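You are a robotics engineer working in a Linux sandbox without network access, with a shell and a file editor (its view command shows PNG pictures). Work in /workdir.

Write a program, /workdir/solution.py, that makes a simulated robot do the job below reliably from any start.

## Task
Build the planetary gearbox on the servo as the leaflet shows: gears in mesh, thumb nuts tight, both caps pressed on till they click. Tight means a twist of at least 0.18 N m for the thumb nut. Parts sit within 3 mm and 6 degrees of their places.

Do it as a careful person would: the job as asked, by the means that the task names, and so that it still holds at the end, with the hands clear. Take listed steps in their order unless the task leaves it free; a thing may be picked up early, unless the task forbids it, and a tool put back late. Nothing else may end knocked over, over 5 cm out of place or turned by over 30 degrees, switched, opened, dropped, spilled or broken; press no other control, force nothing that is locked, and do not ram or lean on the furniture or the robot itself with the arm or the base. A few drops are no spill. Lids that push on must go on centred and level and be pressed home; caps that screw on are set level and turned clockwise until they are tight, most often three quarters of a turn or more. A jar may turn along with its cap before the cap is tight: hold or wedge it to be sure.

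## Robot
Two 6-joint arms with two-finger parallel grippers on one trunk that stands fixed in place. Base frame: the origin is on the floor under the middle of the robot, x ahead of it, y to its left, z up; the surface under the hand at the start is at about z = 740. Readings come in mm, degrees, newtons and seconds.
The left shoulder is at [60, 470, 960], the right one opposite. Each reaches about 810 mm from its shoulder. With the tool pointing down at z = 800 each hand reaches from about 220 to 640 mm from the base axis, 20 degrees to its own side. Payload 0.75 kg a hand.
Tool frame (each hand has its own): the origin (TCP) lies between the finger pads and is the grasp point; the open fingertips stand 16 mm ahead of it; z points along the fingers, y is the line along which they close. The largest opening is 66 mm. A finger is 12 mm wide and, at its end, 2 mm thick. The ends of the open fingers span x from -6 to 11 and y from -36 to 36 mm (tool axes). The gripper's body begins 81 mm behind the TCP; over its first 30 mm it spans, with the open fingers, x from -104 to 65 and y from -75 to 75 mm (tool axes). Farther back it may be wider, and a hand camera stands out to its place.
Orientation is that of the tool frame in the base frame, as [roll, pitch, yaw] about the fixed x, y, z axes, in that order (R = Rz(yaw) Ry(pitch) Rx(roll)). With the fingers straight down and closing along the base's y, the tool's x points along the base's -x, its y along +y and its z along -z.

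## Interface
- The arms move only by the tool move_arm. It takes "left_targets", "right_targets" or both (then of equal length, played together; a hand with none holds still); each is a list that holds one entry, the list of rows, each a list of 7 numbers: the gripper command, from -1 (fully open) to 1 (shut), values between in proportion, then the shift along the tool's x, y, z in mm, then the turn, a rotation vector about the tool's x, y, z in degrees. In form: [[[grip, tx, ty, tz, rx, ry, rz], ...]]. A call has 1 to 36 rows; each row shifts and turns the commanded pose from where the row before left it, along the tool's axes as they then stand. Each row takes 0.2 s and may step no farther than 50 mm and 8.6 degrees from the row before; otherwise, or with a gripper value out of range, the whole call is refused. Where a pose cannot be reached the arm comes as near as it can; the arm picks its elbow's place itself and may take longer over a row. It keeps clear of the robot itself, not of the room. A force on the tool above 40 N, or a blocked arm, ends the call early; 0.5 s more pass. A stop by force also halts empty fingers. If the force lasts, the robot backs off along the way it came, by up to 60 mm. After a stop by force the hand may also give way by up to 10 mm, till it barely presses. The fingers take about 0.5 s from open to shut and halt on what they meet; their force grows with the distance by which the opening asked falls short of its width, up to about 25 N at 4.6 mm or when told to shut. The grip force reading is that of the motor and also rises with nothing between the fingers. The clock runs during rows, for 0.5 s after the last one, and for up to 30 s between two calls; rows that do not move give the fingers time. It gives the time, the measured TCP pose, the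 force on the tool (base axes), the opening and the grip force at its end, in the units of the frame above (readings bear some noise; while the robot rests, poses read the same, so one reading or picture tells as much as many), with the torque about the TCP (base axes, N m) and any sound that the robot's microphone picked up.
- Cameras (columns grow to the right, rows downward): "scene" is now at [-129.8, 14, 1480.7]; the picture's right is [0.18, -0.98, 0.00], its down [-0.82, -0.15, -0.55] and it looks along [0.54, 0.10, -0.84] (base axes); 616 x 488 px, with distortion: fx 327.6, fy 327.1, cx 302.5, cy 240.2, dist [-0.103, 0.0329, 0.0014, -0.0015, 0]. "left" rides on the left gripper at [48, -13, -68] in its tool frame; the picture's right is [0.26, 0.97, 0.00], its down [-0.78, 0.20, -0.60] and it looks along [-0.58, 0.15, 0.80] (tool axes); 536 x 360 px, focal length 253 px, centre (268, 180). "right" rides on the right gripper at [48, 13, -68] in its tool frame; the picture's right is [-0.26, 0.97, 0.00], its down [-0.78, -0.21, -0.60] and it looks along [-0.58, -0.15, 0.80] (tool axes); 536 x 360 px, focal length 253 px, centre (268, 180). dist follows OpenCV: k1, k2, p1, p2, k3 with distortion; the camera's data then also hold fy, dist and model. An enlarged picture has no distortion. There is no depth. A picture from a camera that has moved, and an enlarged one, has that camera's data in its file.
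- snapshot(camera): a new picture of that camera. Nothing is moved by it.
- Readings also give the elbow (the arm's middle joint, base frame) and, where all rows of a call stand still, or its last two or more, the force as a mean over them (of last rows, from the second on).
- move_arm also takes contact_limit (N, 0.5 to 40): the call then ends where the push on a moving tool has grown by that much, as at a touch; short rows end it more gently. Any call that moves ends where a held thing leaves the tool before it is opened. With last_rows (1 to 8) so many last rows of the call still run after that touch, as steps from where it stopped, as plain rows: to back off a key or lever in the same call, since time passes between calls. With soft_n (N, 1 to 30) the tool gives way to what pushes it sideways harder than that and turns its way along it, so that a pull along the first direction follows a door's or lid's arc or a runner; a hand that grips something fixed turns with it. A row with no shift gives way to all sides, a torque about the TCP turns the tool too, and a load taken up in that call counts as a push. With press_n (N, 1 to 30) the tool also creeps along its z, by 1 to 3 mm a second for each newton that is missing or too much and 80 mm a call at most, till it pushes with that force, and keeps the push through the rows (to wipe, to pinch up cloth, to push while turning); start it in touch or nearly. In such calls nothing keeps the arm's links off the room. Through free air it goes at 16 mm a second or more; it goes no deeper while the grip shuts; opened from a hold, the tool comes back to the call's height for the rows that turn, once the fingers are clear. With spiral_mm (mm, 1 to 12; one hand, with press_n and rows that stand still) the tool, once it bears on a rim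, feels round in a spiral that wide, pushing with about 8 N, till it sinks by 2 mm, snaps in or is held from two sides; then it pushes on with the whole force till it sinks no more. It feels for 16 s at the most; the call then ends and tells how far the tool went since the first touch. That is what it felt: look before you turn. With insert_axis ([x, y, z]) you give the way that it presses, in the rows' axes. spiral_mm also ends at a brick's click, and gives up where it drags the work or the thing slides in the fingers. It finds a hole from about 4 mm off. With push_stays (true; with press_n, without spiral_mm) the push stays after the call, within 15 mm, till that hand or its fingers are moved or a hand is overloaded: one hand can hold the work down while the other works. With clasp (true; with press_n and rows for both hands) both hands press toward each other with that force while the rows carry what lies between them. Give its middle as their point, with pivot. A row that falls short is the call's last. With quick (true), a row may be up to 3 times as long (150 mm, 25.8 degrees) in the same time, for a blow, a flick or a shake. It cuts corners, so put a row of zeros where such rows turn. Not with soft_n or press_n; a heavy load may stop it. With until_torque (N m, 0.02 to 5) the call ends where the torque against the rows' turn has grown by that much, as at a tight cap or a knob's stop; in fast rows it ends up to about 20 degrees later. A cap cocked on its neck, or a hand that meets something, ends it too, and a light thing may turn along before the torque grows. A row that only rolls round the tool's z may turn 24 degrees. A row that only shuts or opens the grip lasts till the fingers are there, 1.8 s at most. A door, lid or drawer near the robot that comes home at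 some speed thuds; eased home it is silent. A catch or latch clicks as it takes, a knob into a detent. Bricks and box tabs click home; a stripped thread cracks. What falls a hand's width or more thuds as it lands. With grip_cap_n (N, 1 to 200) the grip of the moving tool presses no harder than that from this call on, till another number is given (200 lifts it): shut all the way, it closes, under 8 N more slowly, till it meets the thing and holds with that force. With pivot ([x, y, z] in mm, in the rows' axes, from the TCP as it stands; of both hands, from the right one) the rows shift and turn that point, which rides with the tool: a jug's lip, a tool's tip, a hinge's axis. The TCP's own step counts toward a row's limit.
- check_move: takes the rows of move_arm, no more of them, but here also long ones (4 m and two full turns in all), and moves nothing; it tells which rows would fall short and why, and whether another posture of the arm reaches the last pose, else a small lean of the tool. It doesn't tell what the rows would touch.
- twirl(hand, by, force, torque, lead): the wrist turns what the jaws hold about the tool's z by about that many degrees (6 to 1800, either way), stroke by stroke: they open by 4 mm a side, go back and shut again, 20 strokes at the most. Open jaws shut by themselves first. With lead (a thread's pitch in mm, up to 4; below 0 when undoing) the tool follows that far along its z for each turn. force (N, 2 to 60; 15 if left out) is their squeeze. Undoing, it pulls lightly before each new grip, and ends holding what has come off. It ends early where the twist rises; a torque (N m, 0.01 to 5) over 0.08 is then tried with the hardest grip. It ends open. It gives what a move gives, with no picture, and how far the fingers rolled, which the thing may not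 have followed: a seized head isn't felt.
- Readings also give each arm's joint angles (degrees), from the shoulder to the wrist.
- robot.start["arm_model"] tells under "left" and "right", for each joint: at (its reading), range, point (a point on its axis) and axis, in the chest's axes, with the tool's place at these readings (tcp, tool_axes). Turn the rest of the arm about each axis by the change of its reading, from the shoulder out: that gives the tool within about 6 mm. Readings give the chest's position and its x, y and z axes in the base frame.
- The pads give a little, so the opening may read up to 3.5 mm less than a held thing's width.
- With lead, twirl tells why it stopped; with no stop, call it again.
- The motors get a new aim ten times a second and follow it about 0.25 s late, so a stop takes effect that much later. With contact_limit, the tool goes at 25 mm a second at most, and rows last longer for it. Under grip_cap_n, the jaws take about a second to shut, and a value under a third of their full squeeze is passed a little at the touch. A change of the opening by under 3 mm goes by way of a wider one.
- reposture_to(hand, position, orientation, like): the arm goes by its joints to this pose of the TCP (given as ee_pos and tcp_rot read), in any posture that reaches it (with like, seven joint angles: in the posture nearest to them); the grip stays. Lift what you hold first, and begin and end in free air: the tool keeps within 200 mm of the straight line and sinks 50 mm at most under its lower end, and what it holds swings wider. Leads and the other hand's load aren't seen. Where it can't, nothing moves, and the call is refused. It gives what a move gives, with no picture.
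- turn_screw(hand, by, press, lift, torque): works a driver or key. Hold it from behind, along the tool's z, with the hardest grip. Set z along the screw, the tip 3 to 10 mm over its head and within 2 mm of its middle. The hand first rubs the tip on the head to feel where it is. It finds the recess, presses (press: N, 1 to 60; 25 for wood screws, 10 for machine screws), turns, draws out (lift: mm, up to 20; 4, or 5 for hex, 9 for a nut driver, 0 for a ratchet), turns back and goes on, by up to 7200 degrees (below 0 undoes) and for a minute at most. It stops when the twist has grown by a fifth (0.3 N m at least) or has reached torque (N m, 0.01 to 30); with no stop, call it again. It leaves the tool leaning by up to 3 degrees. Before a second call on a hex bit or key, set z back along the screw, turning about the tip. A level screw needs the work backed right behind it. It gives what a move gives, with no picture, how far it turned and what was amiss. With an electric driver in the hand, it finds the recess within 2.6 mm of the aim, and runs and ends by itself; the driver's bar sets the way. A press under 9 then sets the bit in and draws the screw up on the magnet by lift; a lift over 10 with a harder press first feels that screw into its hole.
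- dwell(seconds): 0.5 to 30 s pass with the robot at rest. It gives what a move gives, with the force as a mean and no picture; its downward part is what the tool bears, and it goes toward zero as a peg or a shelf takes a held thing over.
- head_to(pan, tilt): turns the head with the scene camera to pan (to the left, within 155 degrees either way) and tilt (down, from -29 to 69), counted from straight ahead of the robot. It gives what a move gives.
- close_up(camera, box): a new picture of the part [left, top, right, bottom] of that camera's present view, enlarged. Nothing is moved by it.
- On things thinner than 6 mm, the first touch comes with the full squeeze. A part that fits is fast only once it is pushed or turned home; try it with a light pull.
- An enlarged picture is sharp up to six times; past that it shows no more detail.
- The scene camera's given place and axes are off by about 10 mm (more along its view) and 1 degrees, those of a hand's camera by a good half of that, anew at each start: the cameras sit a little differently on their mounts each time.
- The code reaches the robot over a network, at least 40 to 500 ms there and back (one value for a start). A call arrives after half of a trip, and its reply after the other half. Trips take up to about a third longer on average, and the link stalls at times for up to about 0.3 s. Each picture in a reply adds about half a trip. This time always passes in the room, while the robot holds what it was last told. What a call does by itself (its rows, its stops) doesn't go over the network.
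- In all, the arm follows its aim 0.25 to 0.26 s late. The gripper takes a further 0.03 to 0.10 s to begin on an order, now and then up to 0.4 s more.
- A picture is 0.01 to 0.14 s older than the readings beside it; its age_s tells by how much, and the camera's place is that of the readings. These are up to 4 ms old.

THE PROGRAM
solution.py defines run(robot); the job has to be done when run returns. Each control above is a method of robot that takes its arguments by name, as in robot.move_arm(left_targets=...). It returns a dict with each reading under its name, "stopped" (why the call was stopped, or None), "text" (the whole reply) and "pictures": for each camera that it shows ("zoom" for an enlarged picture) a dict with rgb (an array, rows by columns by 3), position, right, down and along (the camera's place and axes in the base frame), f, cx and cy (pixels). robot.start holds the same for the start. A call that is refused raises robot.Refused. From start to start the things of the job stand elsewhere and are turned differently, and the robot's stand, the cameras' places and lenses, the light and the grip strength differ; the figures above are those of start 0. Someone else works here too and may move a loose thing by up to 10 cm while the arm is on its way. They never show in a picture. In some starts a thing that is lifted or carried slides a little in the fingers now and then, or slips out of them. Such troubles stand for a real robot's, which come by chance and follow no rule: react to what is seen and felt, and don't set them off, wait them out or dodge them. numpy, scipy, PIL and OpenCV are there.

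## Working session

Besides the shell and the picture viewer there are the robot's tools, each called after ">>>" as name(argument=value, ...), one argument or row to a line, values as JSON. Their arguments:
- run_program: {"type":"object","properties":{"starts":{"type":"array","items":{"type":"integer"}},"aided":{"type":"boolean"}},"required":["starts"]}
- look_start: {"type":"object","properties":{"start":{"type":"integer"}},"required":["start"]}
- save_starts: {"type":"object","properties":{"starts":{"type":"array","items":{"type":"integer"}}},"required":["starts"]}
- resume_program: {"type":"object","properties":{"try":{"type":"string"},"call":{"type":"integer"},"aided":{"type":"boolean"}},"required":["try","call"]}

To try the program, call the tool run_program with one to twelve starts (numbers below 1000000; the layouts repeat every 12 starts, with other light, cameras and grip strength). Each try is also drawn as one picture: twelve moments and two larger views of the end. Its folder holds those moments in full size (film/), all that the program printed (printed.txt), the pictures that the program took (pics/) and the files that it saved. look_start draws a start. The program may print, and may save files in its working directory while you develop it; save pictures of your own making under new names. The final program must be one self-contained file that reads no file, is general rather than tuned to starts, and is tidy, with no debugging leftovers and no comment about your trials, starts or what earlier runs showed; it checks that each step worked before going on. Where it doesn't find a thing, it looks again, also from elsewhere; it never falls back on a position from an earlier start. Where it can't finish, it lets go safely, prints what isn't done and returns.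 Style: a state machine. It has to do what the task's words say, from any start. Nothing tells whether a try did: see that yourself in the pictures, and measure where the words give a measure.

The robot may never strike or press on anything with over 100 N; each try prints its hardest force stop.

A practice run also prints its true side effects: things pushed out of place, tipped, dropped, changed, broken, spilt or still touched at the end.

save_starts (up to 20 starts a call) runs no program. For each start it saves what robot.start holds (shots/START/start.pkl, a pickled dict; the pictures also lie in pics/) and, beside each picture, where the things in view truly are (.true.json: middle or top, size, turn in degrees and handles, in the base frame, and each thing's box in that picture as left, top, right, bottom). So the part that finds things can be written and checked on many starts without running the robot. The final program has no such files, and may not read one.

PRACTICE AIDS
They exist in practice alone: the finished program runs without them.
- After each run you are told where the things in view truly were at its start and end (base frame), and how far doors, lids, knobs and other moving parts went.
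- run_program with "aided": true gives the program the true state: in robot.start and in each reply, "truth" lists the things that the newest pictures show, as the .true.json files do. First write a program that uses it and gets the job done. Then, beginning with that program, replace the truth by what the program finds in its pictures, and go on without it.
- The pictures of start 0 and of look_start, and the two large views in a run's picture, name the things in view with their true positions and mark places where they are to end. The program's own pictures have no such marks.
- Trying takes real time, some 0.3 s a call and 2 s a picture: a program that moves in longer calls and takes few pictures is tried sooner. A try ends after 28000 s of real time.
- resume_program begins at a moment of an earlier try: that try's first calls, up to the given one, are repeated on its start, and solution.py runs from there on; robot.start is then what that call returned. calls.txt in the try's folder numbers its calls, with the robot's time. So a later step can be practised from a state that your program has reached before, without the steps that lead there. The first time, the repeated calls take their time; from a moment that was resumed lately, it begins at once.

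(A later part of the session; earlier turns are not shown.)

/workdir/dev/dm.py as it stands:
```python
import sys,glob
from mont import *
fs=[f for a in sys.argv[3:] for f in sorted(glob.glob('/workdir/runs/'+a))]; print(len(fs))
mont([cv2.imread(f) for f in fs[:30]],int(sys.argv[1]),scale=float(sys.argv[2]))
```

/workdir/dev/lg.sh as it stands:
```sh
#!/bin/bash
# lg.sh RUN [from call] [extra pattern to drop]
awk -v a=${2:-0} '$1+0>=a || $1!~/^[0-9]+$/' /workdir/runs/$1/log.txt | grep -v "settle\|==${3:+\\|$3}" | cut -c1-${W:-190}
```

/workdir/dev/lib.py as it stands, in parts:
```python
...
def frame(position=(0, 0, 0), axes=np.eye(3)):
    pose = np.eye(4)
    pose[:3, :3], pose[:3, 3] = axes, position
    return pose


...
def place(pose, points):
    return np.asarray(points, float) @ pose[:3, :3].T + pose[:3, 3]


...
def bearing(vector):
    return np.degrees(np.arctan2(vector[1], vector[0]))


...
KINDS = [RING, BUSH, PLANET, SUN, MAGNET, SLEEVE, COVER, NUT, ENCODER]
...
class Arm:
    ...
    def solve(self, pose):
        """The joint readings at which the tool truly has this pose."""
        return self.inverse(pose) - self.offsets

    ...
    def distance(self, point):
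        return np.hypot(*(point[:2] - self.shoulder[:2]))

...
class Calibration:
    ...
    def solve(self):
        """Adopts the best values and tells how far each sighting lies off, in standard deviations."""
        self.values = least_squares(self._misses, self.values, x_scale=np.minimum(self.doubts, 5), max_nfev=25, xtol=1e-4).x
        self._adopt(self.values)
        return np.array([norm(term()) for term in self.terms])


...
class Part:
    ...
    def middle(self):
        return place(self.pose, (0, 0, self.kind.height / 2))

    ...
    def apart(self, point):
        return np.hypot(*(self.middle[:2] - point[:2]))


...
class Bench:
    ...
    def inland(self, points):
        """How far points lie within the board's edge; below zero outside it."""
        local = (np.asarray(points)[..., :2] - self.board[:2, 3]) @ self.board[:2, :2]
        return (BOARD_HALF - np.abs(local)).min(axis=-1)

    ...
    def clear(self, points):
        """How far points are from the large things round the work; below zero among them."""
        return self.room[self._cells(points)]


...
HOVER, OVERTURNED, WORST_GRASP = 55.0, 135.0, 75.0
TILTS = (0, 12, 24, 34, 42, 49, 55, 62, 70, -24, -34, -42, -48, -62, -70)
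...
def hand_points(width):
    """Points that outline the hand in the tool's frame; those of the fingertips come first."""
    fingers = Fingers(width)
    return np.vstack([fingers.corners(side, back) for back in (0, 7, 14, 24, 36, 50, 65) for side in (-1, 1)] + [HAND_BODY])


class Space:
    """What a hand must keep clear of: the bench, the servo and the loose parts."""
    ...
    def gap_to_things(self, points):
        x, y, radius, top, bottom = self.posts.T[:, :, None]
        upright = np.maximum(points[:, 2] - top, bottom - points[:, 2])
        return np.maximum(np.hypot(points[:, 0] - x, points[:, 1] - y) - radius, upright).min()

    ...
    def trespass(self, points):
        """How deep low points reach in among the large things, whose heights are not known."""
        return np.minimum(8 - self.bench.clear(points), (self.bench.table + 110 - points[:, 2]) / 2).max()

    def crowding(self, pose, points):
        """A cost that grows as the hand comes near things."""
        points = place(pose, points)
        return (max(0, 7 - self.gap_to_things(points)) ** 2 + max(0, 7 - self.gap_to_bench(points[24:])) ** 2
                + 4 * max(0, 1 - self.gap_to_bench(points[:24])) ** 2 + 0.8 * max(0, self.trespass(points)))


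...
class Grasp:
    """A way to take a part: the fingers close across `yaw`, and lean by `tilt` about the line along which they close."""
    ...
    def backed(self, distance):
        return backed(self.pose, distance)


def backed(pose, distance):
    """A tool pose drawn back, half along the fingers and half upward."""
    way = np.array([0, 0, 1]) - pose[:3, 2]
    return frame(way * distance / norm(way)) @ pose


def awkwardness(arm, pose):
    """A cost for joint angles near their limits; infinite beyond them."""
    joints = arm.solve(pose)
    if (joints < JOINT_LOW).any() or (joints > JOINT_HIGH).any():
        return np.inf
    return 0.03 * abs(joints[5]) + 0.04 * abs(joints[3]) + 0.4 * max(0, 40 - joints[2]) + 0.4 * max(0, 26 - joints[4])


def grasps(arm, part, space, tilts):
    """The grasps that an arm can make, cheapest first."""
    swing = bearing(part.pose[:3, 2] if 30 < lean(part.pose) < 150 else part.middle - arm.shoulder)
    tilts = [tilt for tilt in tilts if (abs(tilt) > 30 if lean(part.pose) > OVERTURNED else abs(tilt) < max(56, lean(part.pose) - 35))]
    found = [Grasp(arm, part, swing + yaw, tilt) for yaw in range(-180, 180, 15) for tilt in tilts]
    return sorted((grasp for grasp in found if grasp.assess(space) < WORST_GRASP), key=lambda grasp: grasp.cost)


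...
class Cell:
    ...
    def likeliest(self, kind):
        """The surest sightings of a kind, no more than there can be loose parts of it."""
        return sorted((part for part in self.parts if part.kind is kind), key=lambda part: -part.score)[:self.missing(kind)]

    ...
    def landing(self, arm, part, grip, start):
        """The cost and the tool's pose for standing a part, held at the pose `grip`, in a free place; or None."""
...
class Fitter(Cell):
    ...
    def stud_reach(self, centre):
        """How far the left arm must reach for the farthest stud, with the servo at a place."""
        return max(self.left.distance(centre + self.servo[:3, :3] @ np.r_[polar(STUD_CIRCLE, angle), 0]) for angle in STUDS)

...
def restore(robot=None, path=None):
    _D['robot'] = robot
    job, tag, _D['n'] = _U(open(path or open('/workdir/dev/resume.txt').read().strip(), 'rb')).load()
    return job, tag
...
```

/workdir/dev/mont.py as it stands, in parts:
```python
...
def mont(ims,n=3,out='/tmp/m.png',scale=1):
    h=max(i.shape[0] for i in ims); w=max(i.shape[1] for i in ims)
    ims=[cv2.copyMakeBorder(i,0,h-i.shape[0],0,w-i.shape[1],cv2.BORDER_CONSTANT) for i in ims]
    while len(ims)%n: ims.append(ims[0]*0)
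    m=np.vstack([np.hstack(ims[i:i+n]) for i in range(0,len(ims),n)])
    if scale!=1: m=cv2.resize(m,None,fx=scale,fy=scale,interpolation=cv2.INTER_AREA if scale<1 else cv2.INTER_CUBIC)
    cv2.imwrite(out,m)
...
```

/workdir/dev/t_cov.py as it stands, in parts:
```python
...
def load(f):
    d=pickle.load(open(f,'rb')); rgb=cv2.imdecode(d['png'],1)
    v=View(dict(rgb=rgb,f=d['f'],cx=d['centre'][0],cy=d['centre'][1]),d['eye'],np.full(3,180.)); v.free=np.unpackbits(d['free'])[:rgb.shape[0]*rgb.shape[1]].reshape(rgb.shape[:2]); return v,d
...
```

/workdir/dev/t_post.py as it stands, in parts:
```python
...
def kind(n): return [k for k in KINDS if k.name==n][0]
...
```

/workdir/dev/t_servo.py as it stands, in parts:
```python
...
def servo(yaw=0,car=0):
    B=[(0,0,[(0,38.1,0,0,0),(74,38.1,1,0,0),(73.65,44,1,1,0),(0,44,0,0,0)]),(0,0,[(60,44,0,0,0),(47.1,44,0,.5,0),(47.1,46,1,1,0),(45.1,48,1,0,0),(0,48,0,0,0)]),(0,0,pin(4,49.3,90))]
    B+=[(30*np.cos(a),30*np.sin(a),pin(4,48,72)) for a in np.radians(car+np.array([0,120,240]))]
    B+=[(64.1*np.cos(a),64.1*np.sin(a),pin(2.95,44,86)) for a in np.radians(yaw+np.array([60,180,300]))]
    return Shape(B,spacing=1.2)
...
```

```bash
cd /workdir/dev; cat > t_far.py <<'E'
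import sys,time
from lib import *
def why(c,p,arm):
    space=c.space(p); rows=[]
    swing=bearing(p.middle-arm.shoulder)
    for tilt in TILTS:
        best=None
        for yaw in range(-180,180,15):
            g=Grasp(arm,p,swing+yaw,tilt); aw=max(awkwardness(arm,g.pose),awkwardness(arm,g.backed(HOVER)))
            if aw<np.inf:
                pts=hand_points(g.opening); cr=max(space.crowding(g.backed(b),pts) for b in (0,25,HOVER))
                tr=max(space.trespass(place(g.backed(b),pts)) for b in (0,25,HOVER)); th=min(space.gap_to_things(place(g.backed(b),pts)) for b in (0,25,HOVER))
                if best is None or aw+cr<best[0]: best=(aw+cr,yaw,aw,tr,th,arm.solve(g.pose),g)
        if best:
            g=best[-1]; l=c.landing(arm,p,inv(g.pose)@p.pose,g.backed(HOVER)) if best[0]<75 else 0
            print('  ',arm.side,'tilt',tilt,'yaw',best[1],'cost %.0f awk %.0f tresp %.0f things %.0f'%(best[0],*best[2:5]),best[5].round(),'landing',l and round(l[0]))
if __name__=='__main__':
  for a in sys.argv[1:]:
    s,n,name=a.split(':'); c,tag=restore(None,f'/workdir/runs/025_start{s}/ck/{n}.pkl')
    for p in c.parts:
        if name in p.kind.name and p.middle[0]>600:
            print(a,p.middle.round(),'servo',c.servo[:3,3].round(),'dist',[round(a.distance(p.middle)) for a in c.arms],'clear',c.bench.clear(p.middle))
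            for arm in c.arms: why(c,p,arm)
E
python3 t_far.py 122:410:sleeve 123:376:sleeve 112:225:planet 113:142:bush 115:223:bush 117:387:sleeve 130:231:bush
```

```text
122:410:sleeve [636.  81. 762.] servo [469. 163. 748.] dist [695, 798] clear 72.0
   left tilt 34 yaw 15 cost 88 awk 1 tresp -35 things -2 [ 37.  64.  43. -17.  42.  25.] landing 0
   left tilt 42 yaw 0 cost 662 awk 2 tresp -45 things -19 [34. 58. 58. -2. 22. -1.] landing 0
   left tilt 49 yaw 15 cost 825 awk 7 tresp -52 things -22 [ 38.  58.  63. -54.  19.  62.] landing 0
   left tilt 55 yaw -30 cost 1120 awk 6 tresp -26 things -26 [ 25.  62.  58.  69.  33. -94.] landing 0
   left tilt 62 yaw -30 cost 1043 awk 7 tresp -30 things -25 [  24.   63.   61.   87.   34. -112.] landing 0
   left tilt 70 yaw -30 cost 1211 awk 8 tresp -36 things -26 [  23.   65.   63.  103.   39. -127.] landing 0
   left tilt -34 yaw 165 cost 778 awk 5 tresp -18 things -21 [ 31.  63.  45.  13.  40. 151.] landing 0
   left tilt -42 yaw 150 cost 301 awk 5 tresp -14 things -10 [ 27.  64.  48.  37.  40. 117.] landing 0
   left tilt -48 yaw 150 cost 513 awk 5 tresp -16 things -16 [ 26.  63.  54.  51.  35. 103.] landing 0
   left tilt -62 yaw 150 cost 1238 awk 6 tresp -24 things -26 [24. 63. 62. 88. 35. 67.] landing 0
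   left tilt -70 yaw 150 cost 2483 awk 6 tresp -30 things -23 [ 23.  65.  64. 104.  40.  51.] landing 0
123:376:sleeve [621.  66. 760.] servo [469. 149. 746.] dist [691, 776] clear 98.0
   left tilt 34 yaw 15 cost 509 awk 2 tresp -58 things -16 [ 40.  63.  46. -20.  40.  29.] landing 0
   left tilt 42 yaw 0 cost 859 awk 3 tresp -72 things -22 [37. 58. 60. -5. 20.  2.] landing 0
   left tilt 49 yaw -30 cost 926 awk 4 tresp -44 things -23 [ 29.  62.  56.  53.  34. -78.] landing 0
   left tilt 55 yaw 30 cost 1143 awk 6 tresp -84 things -27 [ 46.  62.  60. -78.  34.  97.] landing 0
   left tilt 62 yaw -30 cost 1163 awk 7 tresp -50 things -27 [  27.   62.   63.   88.   35. -113.] landing 0
   left tilt 70 yaw 30 cost 1602 awk 8 tresp -84 things -31 [  48.   65.   64. -112.   41.  130.] landing 0
   left tilt -34 yaw 150 cost 292 awk 5 tresp -24 things -10 [ 31.  66.  39.  22.  49. 132.] landing 0
   left tilt -42 yaw 150 cost 558 awk 5 tresp -30 things -17 [ 30.  63.  50.  37.  39. 117.] landing 0
   left tilt -48 yaw 150 cost 864 awk 5 tresp -36 things -22 [ 29.  62.  56.  52.  34. 103.] landing 0
   left tilt -62 yaw 150 cost 1326 awk 6 tresp -46 things -27 [27. 63. 64. 89. 35. 66.] landing 0
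   left tilt -70 yaw 150 cost 2830 awk 6 tresp -50 things -25 [ 26.  65.  65. 104.  41.  51.] landing 0
112:225:planet [664. 114. 760.] servo [491. 189. 749.] dist [701, 840] clear 52.0
   left tilt 34 yaw 0 cost 190 awk 0 tresp -26 things -7 [30. 65. 43. -0. 41.  0.] landing 0
   left tilt 42 yaw 0 cost 535 awk 1 tresp -32 things -16 [30. 60. 56. -0. 24.  0.] landing 0
   left tilt 49 yaw 15 cost 762 awk 6 tresp -34 things -20 [ 34.  60.  60. -51.  21.  62.] landing 0
   left tilt 55 yaw 30 cost 922 awk 6 tresp -38 things -23 [ 39.  64.  55. -70.  36.  91.] landing 0
   left tilt 62 yaw 30 cost 999 awk 7 tresp -38 things -24 [ 40.  65.  59. -88.  37. 109.] landing 0
   left tilt 70 yaw -30 cost 1251 awk 8 tresp -20 things -25 [  20.   66.   61.  105.   41. -125.] landing 0
   left tilt -34 yaw 165 cost 1002 awk 5 tresp -11 things -25 [ 27.  65.  42.  15.  43. 153.] landing 0
   left tilt -42 yaw 150 cost 249 awk 5 tresp -4 things -9 [ 23.  66.  44.  38.  43. 120.] landing 0
   left tilt -48 yaw 150 cost 527 awk 5 tresp -7 things -16 [ 22.  64.  51.  52.  37. 106.] landing 0
   left tilt -62 yaw 150 cost 1278 awk 6 tresp -9 things -24 [20. 65. 60. 90. 37. 69.] landing 0
   left tilt -70 yaw 150 cost 3039 awk 6 tresp -16 things -27 [ 19.  67.  61. 106.  42.  54.] landing 0
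113:142:bush [640.  57. 758.] servo [479. 174. 749.] dist [713, 784] clear 81.575195
   left tilt 42 yaw 0 cost 152 awk 1 tresp -51 things -5 [35. 64. 49.  2. 25. -0.] landing 0
   left tilt 49 yaw 15 cost 826 awk 6 tresp -60 things -22 [ 39.  63.  54. -42.  20.  54.] landing 0
   left tilt 55 yaw -15 cost 673 awk 10 tresp -48 things -19 [ 30.  62.  60.  75.  16. -85.] landing 0
   left tilt 62 yaw 30 cost 1159 awk 7 tresp -64 things -27 [ 45.  68.  53. -82.  34. 103.] landing 0
   left tilt -42 yaw -165 cost 1061 awk 5 tresp -58 things -25 [  39.   65.   47.  -24.   29. -144.] landing 0
   left tilt -48 yaw 150 cost 308 awk 5 tresp -13 things -10 [ 27.  68.  43.  50.  37. 111.] landing 0
   left tilt -62 yaw 150 cost 1445 awk 6 tresp -25 things -26 [25. 68. 53. 87. 34. 74.] landing 0
115:223:bush [683.  65. 758.] servo [484. 227. 748.] dist [743, 821] clear 44.0
117:387:sleeve [691.  97. 752.] servo [486. 182. 747.] dist [733, 848] clear 18.7876
   left tilt 49 yaw 0 cost 75 awk 4 tresp 2 things -1 [31. 67. 47. -0. 17.  1.] landing 0
   left tilt 55 yaw 15 cost 318 awk 8 tresp -2 things -11 [ 35.  67.  49. -60.  19.  72.] landing 0
   left tilt 62 yaw 15 cost 843 awk 10 tresp -2 things -22 [ 35.  67.  54. -98.  19. 110.] landing 0
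   left tilt -48 yaw 165 cost 308 awk 6 tresp 4 things -10 [ 26.  68.  43.  35.  26. 136.] landing 0
   left tilt -62 yaw 165 cost 1413 awk 9 tresp 4 things -10 [ 25.  67.  55. 102.  19.  69.] landing 0
130:231:bush [669. 114. 754.] servo [480. 172. 744.] dist [705, 844] clear 44.787598
   left tilt 34 yaw 0 cost 100 awk 1 tresp -16 things -3 [31. 68. 37. -3. 40. -3.] landing 0
   left tilt 42 yaw 15 cost 166 awk 2 tresp -28 things -6 [ 35.  64.  48. -29.  29.  35.] landing 0
   left tilt 49 yaw -30 cost 483 awk 4 tresp 0 things -15 [ 24.  67.  46.  49.  36. -75.] landing 0
   left tilt 55 yaw -30 cost 477 awk 5 tresp 2 things -15 [ 23.  66.  51.  65.  33. -91.] landing 0
   left tilt 62 yaw -30 cost 455 awk 7 tresp -0 things -14 [  22.   67.   55.   84.   34. -110.] landing 0
   left tilt -34 yaw 165 cost 150 awk 6 tresp -3 things -5 [ 28.  68.  37.  12.  43. 151.] landing 0
   left tilt -42 yaw 165 cost 165 awk 5 tresp -7 things -6 [ 28.  63.  51.  25.  28. 139.] landing 0
   left tilt -48 yaw 150 cost 219 awk 5 tresp 2 things -8 [ 23.  67.  47.  48.  36. 105.] landing 0
   left tilt -62 yaw 150 cost 1433 awk 5 tresp 0 things -14 [22. 67. 56. 85. 34. 69.] landing 0
130:231:bush [637. 377. 755.] servo [480. 172. 744.] dist [585, 1025] clear 107.1814
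   left tilt 0 yaw 60 cost 5 awk 3 tresp -9 things 6 [10. 63. 40. -2. 76. 57.] landing 3
   left tilt 12 yaw 60 cost 4 awk 3 tresp -20 things 6 [ 14.  57.  53. -14.  65.  66.] landing 3
   left tilt 24 yaw 60 cost 8 awk 3 tresp -27 things 5 [ 18.  54.  61. -29.  57.  78.] landing 3
   left tilt 34 yaw 60 cost 10 awk 4 tresp -29 things 5 [ 21.  54.  66. -42.  55.  90.] landing 6
   left tilt 42 yaw 75 cost 8 awk 5 tresp -19 things 5 [ 24.  62.  52. -47.  71. 104.] landing 7
   left tilt 49 yaw 75 cost 6 awk 5 tresp -19 things 6 [ 26.  64.  51. -54.  73. 108.] landing 7
   left tilt 55 yaw 60 cost 6 awk 6 tresp -40 things 7 [ 27.  58.  70. -69.  60. 115.] landing 7
   left tilt 62 yaw 60 cost 33 awk 7 tresp -45 things 8 [ 28.  60.  70. -77.  63. 121.] landing 8
   left tilt 70 yaw 60 cost 336 awk 7 tresp -50 things 8 [ 30.  64.  69. -84.  69. 126.] landing 0
   left tilt -24 yaw -120 cost 14 awk 4 tresp -29 things 4 [  18.   54.   62.  -29.   57. -101.] landing 4
   left tilt -34 yaw -105 cost 10 awk 4 tresp -18 things 4 [ 22.  61.  52. -39.  69. -82.] landing 4
   left tilt -42 yaw -135 cost 7 awk 5 tresp -37 things 6 [ 22.  49.  81. -62.  40. -82.] landing 4
   left tilt -48 yaw -135 cost 12 awk 5 tresp -43 things 4 [ 24.  50.  83. -73.  42. -70.] landing 5
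   left tilt -62 yaw 150 cost 850 awk 5 tresp 34 things -5 [ -2.  50.  97. 113.  41.  32.] landing 0
   left tilt -70 yaw 135 cost 2323 awk 5 tresp 56 things -5 [-7. 58. 85. 97. 57. 37.] landing 0
```

```bash
cd /workdir/dev; python3 - <<'E'
import pickle
s=pickle.load(open('/workdir/shots/115/start.pkl','rb'))
print({k:v for k,v in s['arm_model']['left'].items() if k in('range',)})
E
grep -h "^ *[0-9]* *[0-9.]* \(shifted\|board\)" ../runs/025_start*/log.txt | cut -c1-200; echo; W=210 ./lg.sh 025_start121 470 "lower\|survey\|track" | awk '$1<500 || ($1>590 && $1<612) || ($1>775 && $1<850)'
```

```text
{'range': [[-175.0, 175.0], [-104.0, 70.0], [0.0, 0.0], [2.0, 178.0], [-175.0, 175.0], [-105.0, 126.0], [-175.0, 175.0]]}
  42   84.7 board 0.94 1.00 [547.06 118.23 748.79] -0.32
  61  126.4 shifted [-57.81  69.17   0.  ] [-59.96  71.85   0.  ] [ 7.3 -3.9 -5.1] [('gearbox s', [482.0, 190.0, 795.0], 2, -61.0)] [('ring gear', [536.0, 369.0, 758.0], 0, 152.0)]
  42   69.0 board 0.93 1.00 [540.47 123.15 747.43] 0.41
  62  104.8 shifted [-59.67  50.05   0.  ] [-62.71  49.95   0.  ] [ 7.2 -5.5 -6.8] [('gearbox s', [479.0, 170.0, 794.0], 0, -94.0)] [('ring gear', [607.0, 302.0, 758.0], 0, -169.0)]
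  42   74.4 board 0.92 1.00 [560.99 116.55 747.81] -0.05
  65  116.4 shifted [-6.99 25.25  0.  ] [-3.25 27.98  0.  ] [-10.7   0.5  -0.3] [('gearbox s', [480.0, 166.0, 794.0], 1, 83.0)] [('ring gear', [560.0, 296.0, 758.0], 0, 173.0)]
 170  292.4 shifted [-5.17 58.31  0.  ] [-0.89 60.39  0.  ] [-8.4 -1.9 -0.3] [('gearbox s', [479.0, 226.0, 794.0], 1, 83.0)] [('ring gear', [480.0, 226.0, 802.0], 1, 177.0)]
  42   71.7 board 0.93 1.00 [541.88 121.1  746.67] 0.10
  89  154.5 shifted [-52.58  62.82   0.  ] [-57.27  60.45   0.  ] [ 6.3 -6.4 -6.4] [('gearbox s', [484.0, 181.0, 794.0], 1, -92.0)] [('ring gear', [591.0, 298.0, 758.0], 0, -179.0)]
  42   68.0 board 0.92 1.00 [538.52 120.03 746.56] -0.20
  77  126.0 shifted [-46.8   67.07   0.  ] [-48.31  64.26   0.  ] [-10.8  -0.4   3.7] [('gearbox s', [493.0, 185.0, 794.0], 1, -93.0)] [('ring gear', [612.0, 292.0, 758.0], 0, -90.0)]
  42   75.6 board 0.95 1.00 [538.88 127.38 746.62] 0.38
  76  137.9 shifted [-56.47  47.71   0.  ] [-59.34  48.76   0.  ] [ 8.5 -5.8 -6.3] [('gearbox s', [482.0, 169.0, 794.0], 0, -90.0)] [('ring gear', [594.0, 288.0, 758.0], 0, -74.0)]
 759 1355.9 shifted [ 48.8  -43.44   0.  ] [ 52.23 -40.89   0.  ] [ 7.7  3.6 -5.5] [('gearbox s', [529.0, 136.0, 794.0], 1, -90.0)] [('ring gear', [530.0, 135.0, 802.0], 1, -58.0)]
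  42   77.2 board 0.94 1.00 [554.27 115.57 746.01] 1.07
  76  145.9 shifted [-72.09  60.41   0.  ] [-75.62  62.21   0.  ] [ 7.1 -5.  -6. ] [('gearbox s', [475.0, 181.0, 794.0], 0, -90.0)] [('ring gear', [613.0, 291.0, 758.0], 0, -88.0)]
  42   72.5 board 0.92 1.00 [537.92 114.21 747.89] -0.59
  61  110.5 shifted [-66.91  47.27   0.  ] [-69.77  49.73   0.  ] [ 7.3 -4.5 -7. ] [('gearbox s', [471.0, 169.0, 794.0], 0, -92.0)] [('ring gear', [591.0, 312.0, 758.0], 0, 89.0)]
  42   73.7 board 0.94 1.00 [542.72 118.02 745.31] 0.11
  61  109.9 shifted [-32.76  32.45   0.  ] [-35.09  34.21   0.  ] [ 6.8 -5.8 -5.8] [('gearbox s', [467.0, 150.0, 794.0], 0, 11.0)] [('ring gear', [533.0, 302.0, 758.0], 0, -131.0)]
 459  763.7 shifted [57.59 83.97  0.  ] [36.81 53.41 -0.  ] [-11.5  -4.1   0.2] [('gearbox s', [504.0, 203.0, 794.0], 0, 13.0)] [('ring gear', [503.0, 203.0, 802.0], 0, -134.0)]
  42   75.3 board 0.90 1.00 [523.05 114.75 745.16] -0.88
  76  139.4 shifted [-42.09  61.13   0.  ] [-46.59  58.09   0.  ] [ 7.  -6.6 -5.8] [('gearbox s', [485.0, 170.0, 794.0], 0, -93.0)] [('ring gear', [602.0, 282.0, 758.0], 0, -91.0)]
 817 1466.9 shifted [ 32.43 -53.84   0.  ] [ 41.17 -48.42   0.  ] [ 9.3  1.7 -5.3] [('gearbox s', [527.0, 128.0, 794.0], 1, -90.0)] [('ring gear', [528.0, 128.0, 802.0], 1, -132.0)]
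  42   78.0 board 0.91 1.00 [541.26 121.57 745.24] -0.25
  91  167.4 shifted [-66.92  47.13   0.  ] [-69.21  48.37   0.  ] [ 7.7 -5.1 -5.8] [('gearbox s', [472.0, 167.0, 795.0], 1, -94.0)] [('ring gear', [608.0, 289.0, 758.0], 0, -90.0)]
  42   64.8 board 0.93 1.00 [540.42 122.56 743.84] 0.21
  79  125.1 shifted [-62.81  52.19   0.  ] [-63.88  54.35   0.  ] [ 7.2 -5.8 -4. ] [('gearbox s', [479.0, 172.0, 796.0], 3, -87.0)] [('ring gear', [608.0, 288.0, 758.0], 0, -90.0)]

 471  899.5 load 0.83 0.42 shift [-0.82 -0.29 -0.04 -0.04  0.22  3.94] pose [-0.01  0.   -1.    1.92 -0.09 24.23]
 472  899.5 servo 0.50 0.44 shift [-0.09 -0.65  1.3   0.24 -0.28 -0.05]
 479  912.2 servo 0.50 0.73 shift [ 0.19  0.32  0.59  0.27  0.41 -0.17]
 480  912.2 seated cover 0.85 253.10 0.83 [-1.14 -0.15 -1.52] 0.63
 480  912.2 [('gearbox s', [475.0, 180.0, 794.0], 0, -90.0)] [('gearbox c', [474.0, 180.0, 834.0], 0, 30.0)]
 480  912.2 grasp left thumb nut [373.84 241.28 743.82] -6.06 0 1.41 line_up
 483  918.5 inspect thumb nut 0.71 moved [-0.81 -0.41  1.55] lean 0.16 z -7.77
 486  924.1 gripped 24.20 33.10 [ 0.15 -0.41  0.22  0.15  0.04  0.03]
 490  933.4 load 0.74 0.66 shift [-0.34  0.14  0.28 -0.11  0.73 -0.02] pose [-0.01 -0.   -1.   -0.41  0.16 20.57]
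 491  933.4 servo 0.53 0.59 shift [-1.19 -0.11  2.04  0.4  -0.37 -0.11]
 491  933.4 TROUBLE the left arm cannot get there
 595 1121.4 gripped 24.90 33.20 [ 0.49  0.54  0.1  -0.23  0.31 -0.33]
 598 1127.6   >> move_arm heard: thud | stopped in row 10 (left hand): the held thing left the tool; the commanded pose is now the measured one
 598 1127.6 TROUBLE the left arm was stopped on its way
 611 1137.7 grasp left thumb nut [305.32 -17.56 743.76] -93.28 0 0.99 line_up
 776 1445.8 stroke True 319.69 -0.03 [ 1.3 -1.4 -1.4] 24.50 
 780 1452.2 nut 79.19 0.64 [-0.16 -0.31 -1.25] [('gearbox s', [472.0, 186.0, 794.0], 0, -91.0)] [('thumb nut', [503.0, 129.0, 835.0], 0, 27.0)]
 786 1465.8   >> move_arm stopped in row 28 (left hand): the torque grew by the amount asked; the commanded pose is now the measured one
 786 1465.8 stroke False 261.43 0.11 [ 0.9 -0.6  0.7] 24.10 
 790 1470.8 nut 78.50 0.73 [ 0.74 -0.07 -1.08] [('gearbox s', [472.0, 185.0, 794.0], 0, -91.0)] [('thumb nut', [503.0, 129.0, 834.0], 0, 122.0)]
 795 1478.5 TROUBLE the fingers missed the thumb nut
 818 1500.8 TROUBLE the thumb nut cannot be brought within reach
 843 1527.1 grasp left thumb nut [526.92 475.84 750.12] -273.77 -48 22.92 land
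 846 1535.3 inspect thumb nut 0.00 moved [  1.15 -16.44  -7.21] lean 179.90 z 3.78
 846 1535.3 TROUBLE the thumb nut is not where it was seen
```

```bash
cd /workdir/dev; W=250 ./lg.sh 025_start121 598 "lower\|track\|stroke" | awk '($1<612) || ($1>790 && $1<820)' ; grep -A14 "^79[1-5] " ../runs/025_start121/replies.txt | grep "^79\|left_ee\|left_width\|left_wrist\|left_joint\|left joints" | cut -c1-260; grep "^ *79[0-5] " ../runs/025_start121/log.txt | grep settle; python3 dm.py 3 0.9 '025_start121/dbg/0790*.jpg' '025_start121/dbg/0780*.jpg' '025_start121/dbg/0491*.jpg' '025_start130/dbg/01[0-3]*servo.jpg' 
```

```text
 598 1127.6   >> move_arm heard: thud | stopped in row 10 (left hand): the held thing left the tool; the commanded pose is now the measured one
 598 1127.6 TROUBLE the left arm was stopped on its way
 611 1137.7 survey encoder[ 462. -175.  754.] 0.91; thumb n[419.  -2. 753.] 0.77; thumb n[305. -18. 744.] 0.77; flanged[439. 230. 757.] 0.30;
 611 1137.7 grasp left thumb nut [305.32 -17.56 743.76] -93.28 0 0.99 line_up
 795 1478.5 TROUBLE the fingers missed the thumb nut
 808 1488.2 survey encoder[ 462. -175.  754.] 0.91; flanged[439. 230. 757.] 0.30;
 815 1488.2 survey encoder[ 462. -175.  754.] 0.91; flanged[439. 230. 757.] 0.30;
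 818 1500.8 TROUBLE the thumb nut cannot be brought within reach
791 move_arm {'left_targets': [[[-0.09, 0.5, -1.58, 4.92, -0.2, 0.56, 0.16], [-0.09, 0.45, -1.6, 4.92, -0.2, 0.56, 0.16], [-0.09, 0.0, -0.0, 0.0, 0.0, -0.0, -0.0]]]}
left_ee_pos: [507.0, 131.3, 855.2]
left_wrist_force: [-3.6, 1.9, 0.0]
left_width: 36.5
left_joint angles: [38.0, 50.3, 0.0, 49.4, -2.4, 81.4, 20.2]
792 move_arm {'left_targets': [[[-0.09, 3.89, 1.02, 7.33, -0.37, 1.07, 0.05], [-0.09, 0.0, 0.0, 0.0, -0.0, 0.0, 0.0]]]}
left_ee_pos: [505.5, 132.6, 850.9]
left_wrist_force: [-2.8, 2.2, -0.4]
left_width: 36.5
left_joint angles: [38.0, 50.8, 0.0, 49.4, -2.4, 81.7, 20.3]
793 move_arm {'left_targets': [[[-0.09, -4.1, -1.31, -2.52, 0.26, -0.75, -0.03], [-0.09, 0.0, 0.0, 0.0, 0.0, 0.0, -0.0]]]}
left_ee_pos: [507.8, 130.0, 851.1]
left_wrist_force: [-4.1, 2.7, -0.5]
left_width: 36.5
left_joint angles: [38.0, 51.4, 0.0, 48.2, -2.3, 81.9, 20.3]
794 move_arm {'left_targets': [[[-0.09, -0.83, 1.36, -6.77, 0.22, -0.64, -0.15], [-0.09, -0.91, 1.33, -6.76, 0.22, -0.64, -0.15], [-0.09, -0.99, 1.3, -6.76, 0.22, -0.64, -0.15], [-0.09, 0.0, 0.0, 0.0, -0.0, -0.0, 0.0]]]}
left_ee_pos: [511.4, 131.5, 858.7]
left_wrist_force: [5.1, -3.6, -0.8]
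left_width: 36.5
left_joint angles: [37.7, 50.6, 0.0, 48.3, -2.4, 81.6, 20.3]
795 move_arm {'left_targets': [[[1.0, -0.0, -0.0, 0.0, -0.0, -0.0, -0.0], [1.0, 0.0, 0.0, 0.0, -0.0, -0.0, -0.0]]]}
left_ee_pos: [511.1, 131.9, 859.1]
left_wrist_force: [2.1, -2.0, -0.1]
left_width: 0.0
left_joint angles: [37.7, 50.5, 0.0, 48.3, -2.4, 81.8, 20.3]
 790 1470.8    settle [0.91 0.9  5.65] 0.67 [ 0.12  1.   -0.82  0.02  0.49  0.12] [0 0 0 0 0 0]
 791 1473.0    settle [ 1.57 -1.69  9.51] 1.01 [-0.01  0.96 -0.   -0.08  0.04 -0.08] [ 1  1 -1  0  1  0]
 792 1474.2    settle [-0.13 -0.26  5.1 ] 0.27 [-0.    0.5   0.04 -0.08 -0.33 -0.15] [1 1 1 0 1 0]
 793 1475.5    settle [ 2.28 -2.95  5.36] 0.65 [-0.04 -0.09  1.22 -0.15 -0.51 -0.17] [ 1  1 -1  0  1  0]
5
```

View /tmp/m.png

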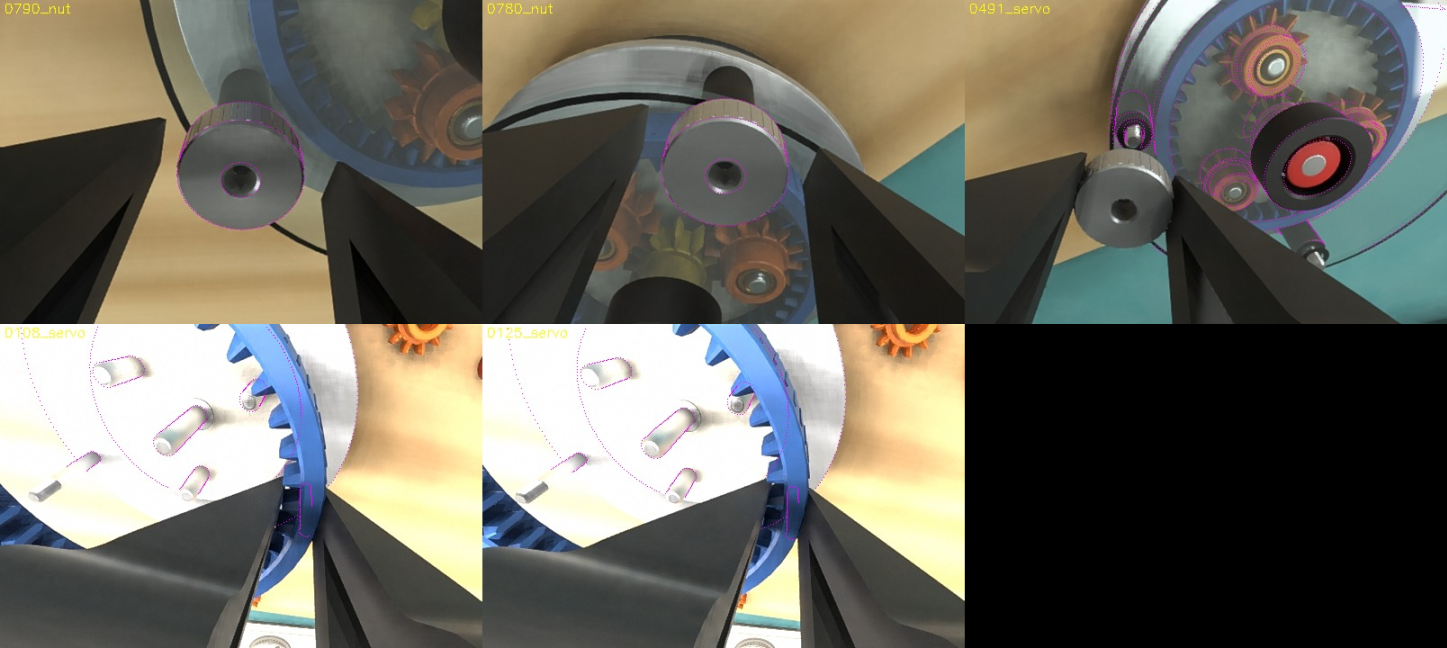

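```bash
cd /workdir/dev; W=230 ./lg.sh 025_start128 355 "lower\|track\|stroke" | awk '$1<465' | head -24; echo; W=230 ./lg.sh 025_start119 215 "lower\|track\|stroke" | awk '$1<262' | head -24; echo;  W=230 ./lg.sh 025_start130 100 "track\|stroke" | awk '$1<160' | head -24; ls ../runs/025_start121/film | tail -4; python3 - <<'E'
import cv2,glob
from mont import mont
ims=[]
for s in (121,128):
    f=sorted(glob.glob(f'/workdir/runs/025_start{s}/film/*'))[-1]; im=cv2.imread(f); ims.append(cv2.resize(im,(800,int(800*im.shape[0]/im.shape[1]))))
mont(ims,2)
E
```

```text
 356  649.3 servo 0.67 0.54 shift [-0.11  0.4   0.62  0.34  0.14  0.39]
 357  649.3 seated spacer sleeve 0.88 159.43 0.62 [ 0.31  0.1  -0.88] 0.34
 357  649.3 [('gearbox s', [473.0, 166.0, 794.0], 0, -94.0)] [('spacer sl', [509.0, 220.0, 808.0], 0, -96.0), ('spacer sl', [647.0, 126.0, 764.0], 0, 48.0), ('spacer sl', [376.0, -25.0, 755.0], 0, 54.0)]
 357  649.3 grasp left spacer sleeve [376.41 -23.2  750.99] -57.31 0 1.14 line_up
 360  656.5 inspect spacer sleeve 0.85 moved [-0.24 -0.39  0.44] lean 0.23 z -8.92
 363  662.2 gripped 13.90 25.50 [1.09 0.19 1.7  0.03 0.1  0.03]
 366  668.0   >> move_arm stopped in row 9 (left hand): the held thing left the tool; the commanded pose is now the measured one
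 366  668.0 TROUBLE the left arm was stopped on its way
 379  677.8 survey cover[596. -65. 755.] 0.95; encoder[ 590. -191.  753.] 0.89; thumb n[347. 105. 743.] 0.78; spacer [648. 127. 760.] 0.78; thumb n[345. -85. 743.] 0.77; thumb n[433.  45. 752.] 0.66; thumb n[745. 283. 743.] 0.32; 
 379  677.8 grasp left spacer sleeve [369.74  18.87 751.38] -55.52 0 0.19 line_up
 382  688.9 inspect spacer sleeve 0.86 moved [ 2.96 -7.86 -8.09] lean 89.61 z -2.16
 382  688.9 rethink the spacer sleeve lies otherwise than it seemed
 382  688.9 grasp right spacer sleeve [372.69  11.   743.28] -264.82 -48 13.48 land
 387  702.1 inspect spacer sleeve 0.77 moved [-0.88  2.73 -1.09] lean 88.72 z -3.49
 387  702.1 rethink the spacer sleeve lies otherwise than it seemed
 387  702.1 grasp left spacer sleeve [648.43 126.88 759.9 ] 104.76 -42 11.56 land
 392  717.4 inspect spacer sleeve 0.70 moved [-1.32 -0.52 -1.17] lean 0.64 z -1.61
 395  722.7 gripped 13.80 25.30 [ 0.98  0.08  1.1  -0.1   0.15 -0.17]
 396  725.0 landing 6.87 [470.   360.   745.35] [ 13.39  61.68  51.87   4.28 108.96  -1.05]
 399  732.1 load 0.87 0.55 shift [ 0.07  0.21  0.16 -0.13  0.2  -0.95] pose [  0.67  -0.01  -0.74 -15.03   0.5   29.89]
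 401  736.1 put down [-1.09  0.01 -0.25  0.15 -0.27  0.16] [-3.5  0.9  4.5]
 403  739.6 grasp left spacer sleeve [471.06 359.59 760.35] -15.03 0 0.21 line_up
 406  743.2 inspect spacer sleeve 0.79 moved [ 0.76 -0.25 -0.61] lean 0.12 z -0.61
 409  748.9 gripped 14.00 25.10 [ 0.43  0.35  0.9  -0.07 -0.08 -0.04]

 218  345.4 servo 0.73 0.62 shift [ 0.11 -0.04  0.98  0.04  0.21  0.05]
 219  345.4 seated planet gear 0.65 140.77 0.79 [0.56 0.07 0.47] 0.59
 219  345.4 [('gearbox s', [492.0, 185.0, 794.0], 0, -93.0)] [('planet ge', [523.0, 184.0, 809.0], 0, 168.0), ('planet ge', [501.0, 450.0, 756.0], 22, -106.0), ('planet ge', [770.0, 369.0, 751.0], 0, 88.0)]
 219  345.4 grasp left planet gear [504.66 454.81 748.84] -91.94 0 9.23 line_up
 222  352.1 inspect planet gear 0.58 moved [-4.92 -5.03  9.32] lean 21.98 z 1.08
 222  352.1 rethink the planet gear lies otherwise than it seemed
 222  352.1 grasp left planet gear [499.74 449.79 758.16] -92.62 0 18.49 line_up
 225  355.5 inspect planet gear 0.28 moved [-0.13 -9.75 -1.17] lean 124.74 z 16.37
 225  355.5 TROUBLE the planet gear is not where it was seen
 238  365.6 survey cover[ 608. -141.  757.] 0.94; encoder[334. -99. 746.] 0.93; magnet [654. 211. 754.] 0.85; thumb n[316. 133. 745.] 0.79; spacer [365.  96. 752.] 0.75; spacer [368. -27. 752.] 0.74; planet [767. 366. 749.] 0.74; 
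 238  365.6 grasp left planet gear [504.22 454.56 748.93] -91.98 0 9.16 line_up
 241  375.2 inspect planet gear 0.59 moved [-4.31 -4.87  9.6 ] lean 22.35 z 1.47
 241  375.2 rethink the planet gear lies otherwise than it seemed
 241  375.2 grasp left planet gear [499.92 449.69 758.53] -92.63 0 18.65 line_up
 244  378.6 inspect planet gear 0.29 moved [-0.22 -9.14 -1.19] lean 124.45 z 16.68
 244  378.6 TROUBLE the planet gear is not where it was seen
 257  388.7 survey cover[ 608. -141.  757.] 0.94; encoder[334. -99. 746.] 0.93; magnet [654. 211. 754.] 0.85; thumb n[316. 133. 745.] 0.79; spacer [365.  96. 752.] 0.75; spacer [368. -27. 752.] 0.74; planet [767. 366. 749.] 0.74; 
 257  388.7 grasp left planet gear [766.51 366.27 748.98] -8.34 42 11.09 land
 260  397.9 inspect planet gear 0.67 moved [ 1.64  0.36 -0.01] lean 0.22 z -8.91

 103  156.8 gripped 10.10 33.00 [ 0.15  0.26 -0.23  0.05 -0.01 -0.4 ]
 107  162.9 load 0.79 0.26 shift [-0.32  0.07  0.04  0.01  0.01 -0.45] pose [ -0.    -0.    -1.     1.   -48.45  22.3 ]
 108  162.9 servo 0.35 0.57 shift [ 0.05 -0.08  1.02  0.11  0.05  0.14]
 108  162.9 TROUBLE the servo is not where it was
 121  172.4 survey cover[596. -64. 754.] 0.94; encoder[ 507. -185.  751.] 0.89; magnet [432. 322. 750.] 0.91; spacer [ 426. -108.  758.] 0.82; spacer [408.  88. 758.] 0.80; thumb n[375. 215. 741.] 0.78; spacer [314.   0. 749.] 0.7
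 124  182.3 load 0.67 0.27 shift [-0.39 -0.9   0.74 -0.01  1.28 -0.85] pose [ -0.02  -0.    -1.     0.12 -49.36  23.03]
 125  182.3 servo 0.39 0.57 shift [ 0.18  0.05  1.36  0.16 -0.03  0.15]
 129  190.8 lower ring gear 42.79 0.00 foot [-0.56  0.33 46.47] lean 0.26 [0.  0.9 9.5] 9.90
 130  197.2 lower ring gear 40.50 1.20 foot [-0.82  0.56 46.58] lean 0.70 [ 1.1 -1.6  3.4] 9.90
 131  203.7 lower ring gear 40.58 2.40 foot [-1.42  0.68 46.69] lean 0.51 [-0.1 -1.1  3.6] 9.90
 132  210.3 lower ring gear 40.69 3.60 foot [-1.29  0.21 46.67] lean 0.62 [ 1.6 -2.   3.1] 9.90
 132  210.3 TROUBLE the ring gear does not go on
 145  220.3 survey cover[596. -64. 754.] 0.94; encoder[ 507. -185.  751.] 0.89; magnet [432. 322. 750.] 0.91; spacer [ 426. -108.  759.] 0.81; spacer [408.  88. 758.] 0.79; thumb n[375. 215. 741.] 0.78; spacer [314.   0. 749.] 0.7
 145  220.3 landing 6.44 [326.   336.   734.56] [ 18.3   18.73 133.7   -1.97  25.56  -4.73]
 148  228.9 load 0.66 0.27 shift [-0.02 -0.01  0.06  0.07  0.21 -0.06] pose [ -0.03   0.    -1.     0.08 -49.38  23.04]
 150  232.3 put down [-3.85  0.76 -4.    0.12 -0.85 -0.02] [-6.   3.2 25.8]
 152  235.3 grasp left ring gear [330.1  335.33 743.31] -11.53 0 0.18 line_up
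 155  237.6 inspect ring gear 0.72 moved [ 2.27  0.48 -2.46] lean 0.94 z -11.46
 158  242.5 gripped 10.40 32.80 [ 0.96 -2.32  0.01 -0.13 -0.02 -0.12]
08_980s.png
09_1210s.png
10_1494s.png
11_1746s.png
```

View /tmp/m.png

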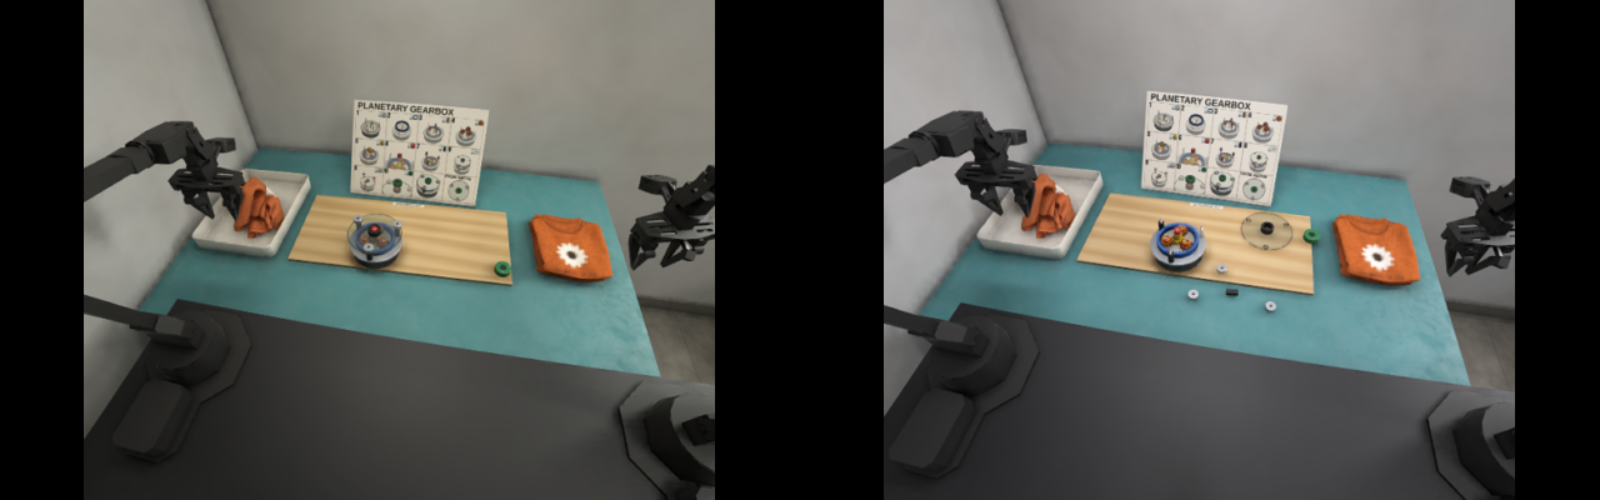

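```bash
cd /workdir/dev
cp -r src /tmp/src_025
cat > t_goal.py <<'E'
import sys,time,glob
from lib import *
from mont import mont
ST=[120,121,122,123,112,113,126,115,128,117,130,119]
def ck(s,lo):
    n=min(n for n in (int(f.split('/')[-1][:-4]) for f in glob.glob(f'/workdir/runs/025_start{s}/ck/*.pkl')) if n>=lo); return restore(None,f'/workdir/runs/025_start{s}/ck/{n}.pkl')[0]
if __name__=='__main__':
  ims=[]
  for s in ST:
    c=ck(s,45); c2=ck(s,110)
    parts=[p for k in KINDS for p in c.likeliest(k)]
    parts+=[p for k in KINDS for p in c2.likeliest(k) if p.middle[0]>560 and p.middle[1]<250 and all(p.apart(q.middle)>25 for q in parts)]
    G=np.array([(x,y,c.bench.top) for x in range(440,640,4) for y in range(-40,400,4)]); G=G[c.bench.inland(G)>50]
    sr=np.array([c.stud_reach(g) for g in G]); bad=np.zeros(len(G),int); txt=[]
    for p in parts:
        if c.left.distance(p.middle)>570 and p.middle[1]>-20:
            sp=Space(c.bench,frame((0,0,0)),[q for q in parts if q is not p]); free=np.zeros(len(G),bool); gs=[g for a in c.arms for g in grasps(a,p,sp,TILTS)]
            for g in gs:
                P=np.vstack([place(g.backed(b),hand_points(g.opening)) for b in (0,25,HOVER)]); P=P[P[:,2]<c.bench.top+99]
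                free|=norm(G[:,None,:2]-P[:,:2],axis=2).min(1)>81
            if gs: bad+=~free
            txt.append('%s%s n%d'%(p.kind.name[:6],p.middle[:2].round(),len(gs)))
    ok=(bad==0)&(sr<574); d=norm(G-c.servo[:3,3],axis=1)
    print(s,txt,'ok',ok.sum(),G[ok][np.argmin(d[ok])][:2] if ok.any() else '',d[ok].min().round() if ok.any() else '')
    im=np.full((520,560,3),255,'u1'); U=lambda p:(int(500-p[1]*.75),int(620-p[0]*.75))
    for g,b,r in zip(G,bad,sr): cv2.circle(im,U(g),2,((0,200,0) if r<574 else (180,230,180)) if b==0 else ((0,0,255) if r<574 else (200,200,255)),-1)
    for p in parts: cv2.circle(im,U(p.middle),int(p.kind.radius*.75),(0,0,0),1)
    cv2.circle(im,U(c.servo[:3,3]),55,(255,0,0),1); cv2.putText(im,str(s),(100,60),0,1,(0,0,0),2); ims.append(im[20:440,90:])
  mont(ims,4,scale=.7)
E
python3 t_goal.py
```

```text
120 ['planet[657. 442.] n99'] ok 1339 [480. 172.] 74.0
121 ['ring g[619. 284.] n109', 'flange[654.  56.] n8', 'planet[665. 115.] n25', 'thumb [419.  -3.] n232'] ok 700 [468. 172.] 103.0
122 ['magnet[655. 208.] n49', 'spacer[635.  81.] n26'] ok 717 [452. 168.] 102.0
123 ['planet[658. 158.] n43', 'planet[758. 402.] n24', 'spacer[620.  63.] n30'] ok 933 [468. 188.] 83.0
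112 ['planet[739. 414.] n28', 'planet[664. 113.] n26'] ok 942 [468. 160.] 90.0
113 ['ring g[606. 304.] n116', 'flange[640.  55.] n14', 'sun ge[666. 202.] n52'] ok 765 [460. 180.] 98.0
126 ['planet[755. 433.] n25', 'spacer[637. 147.] n48', 'spacer[647.  29.] n6', 'thumb [445.   0.] n160'] ok 1116 [448. 144.] 80.0
115 ['flange[682. 199.] n35', 'flange[680.  63.] n0', 'planet[692. 452.] n74', 'flange[589. 153.] n76'] ok 494 [484. 268.] 129.0
128 ['ring g[610. 289.] n114', 'planet[697. 446.] n70', 'planet[634. 433.] n128', 'spacer[647. 125.] n41'] ok 860 [472. 164.] 81.0
117 ['flange[650. 164.] n49', 'planet[667. 425.] n94', 'spacer[689.  93.] n3', 'spacer[393.   6.] n255'] ok 971 [452. 148.] 94.0
130 ['ring g[608. 291.] n112', 'flange[668. 114.] n19', 'planet[739. 429.] n23', 'planet[651. 200.] n54', 'sun ge[652. 395.] n104'] ok 695 [472. 164.] 80.0
119 ['ring g[607. 287.] n116', 'flange[531.   6.] n98', 'planet[767. 366.] n10', 'sun ge[658. 136.] n36', 'magnet[650. 207.] n45'] ok 668 [480. 172.] 78.0
```

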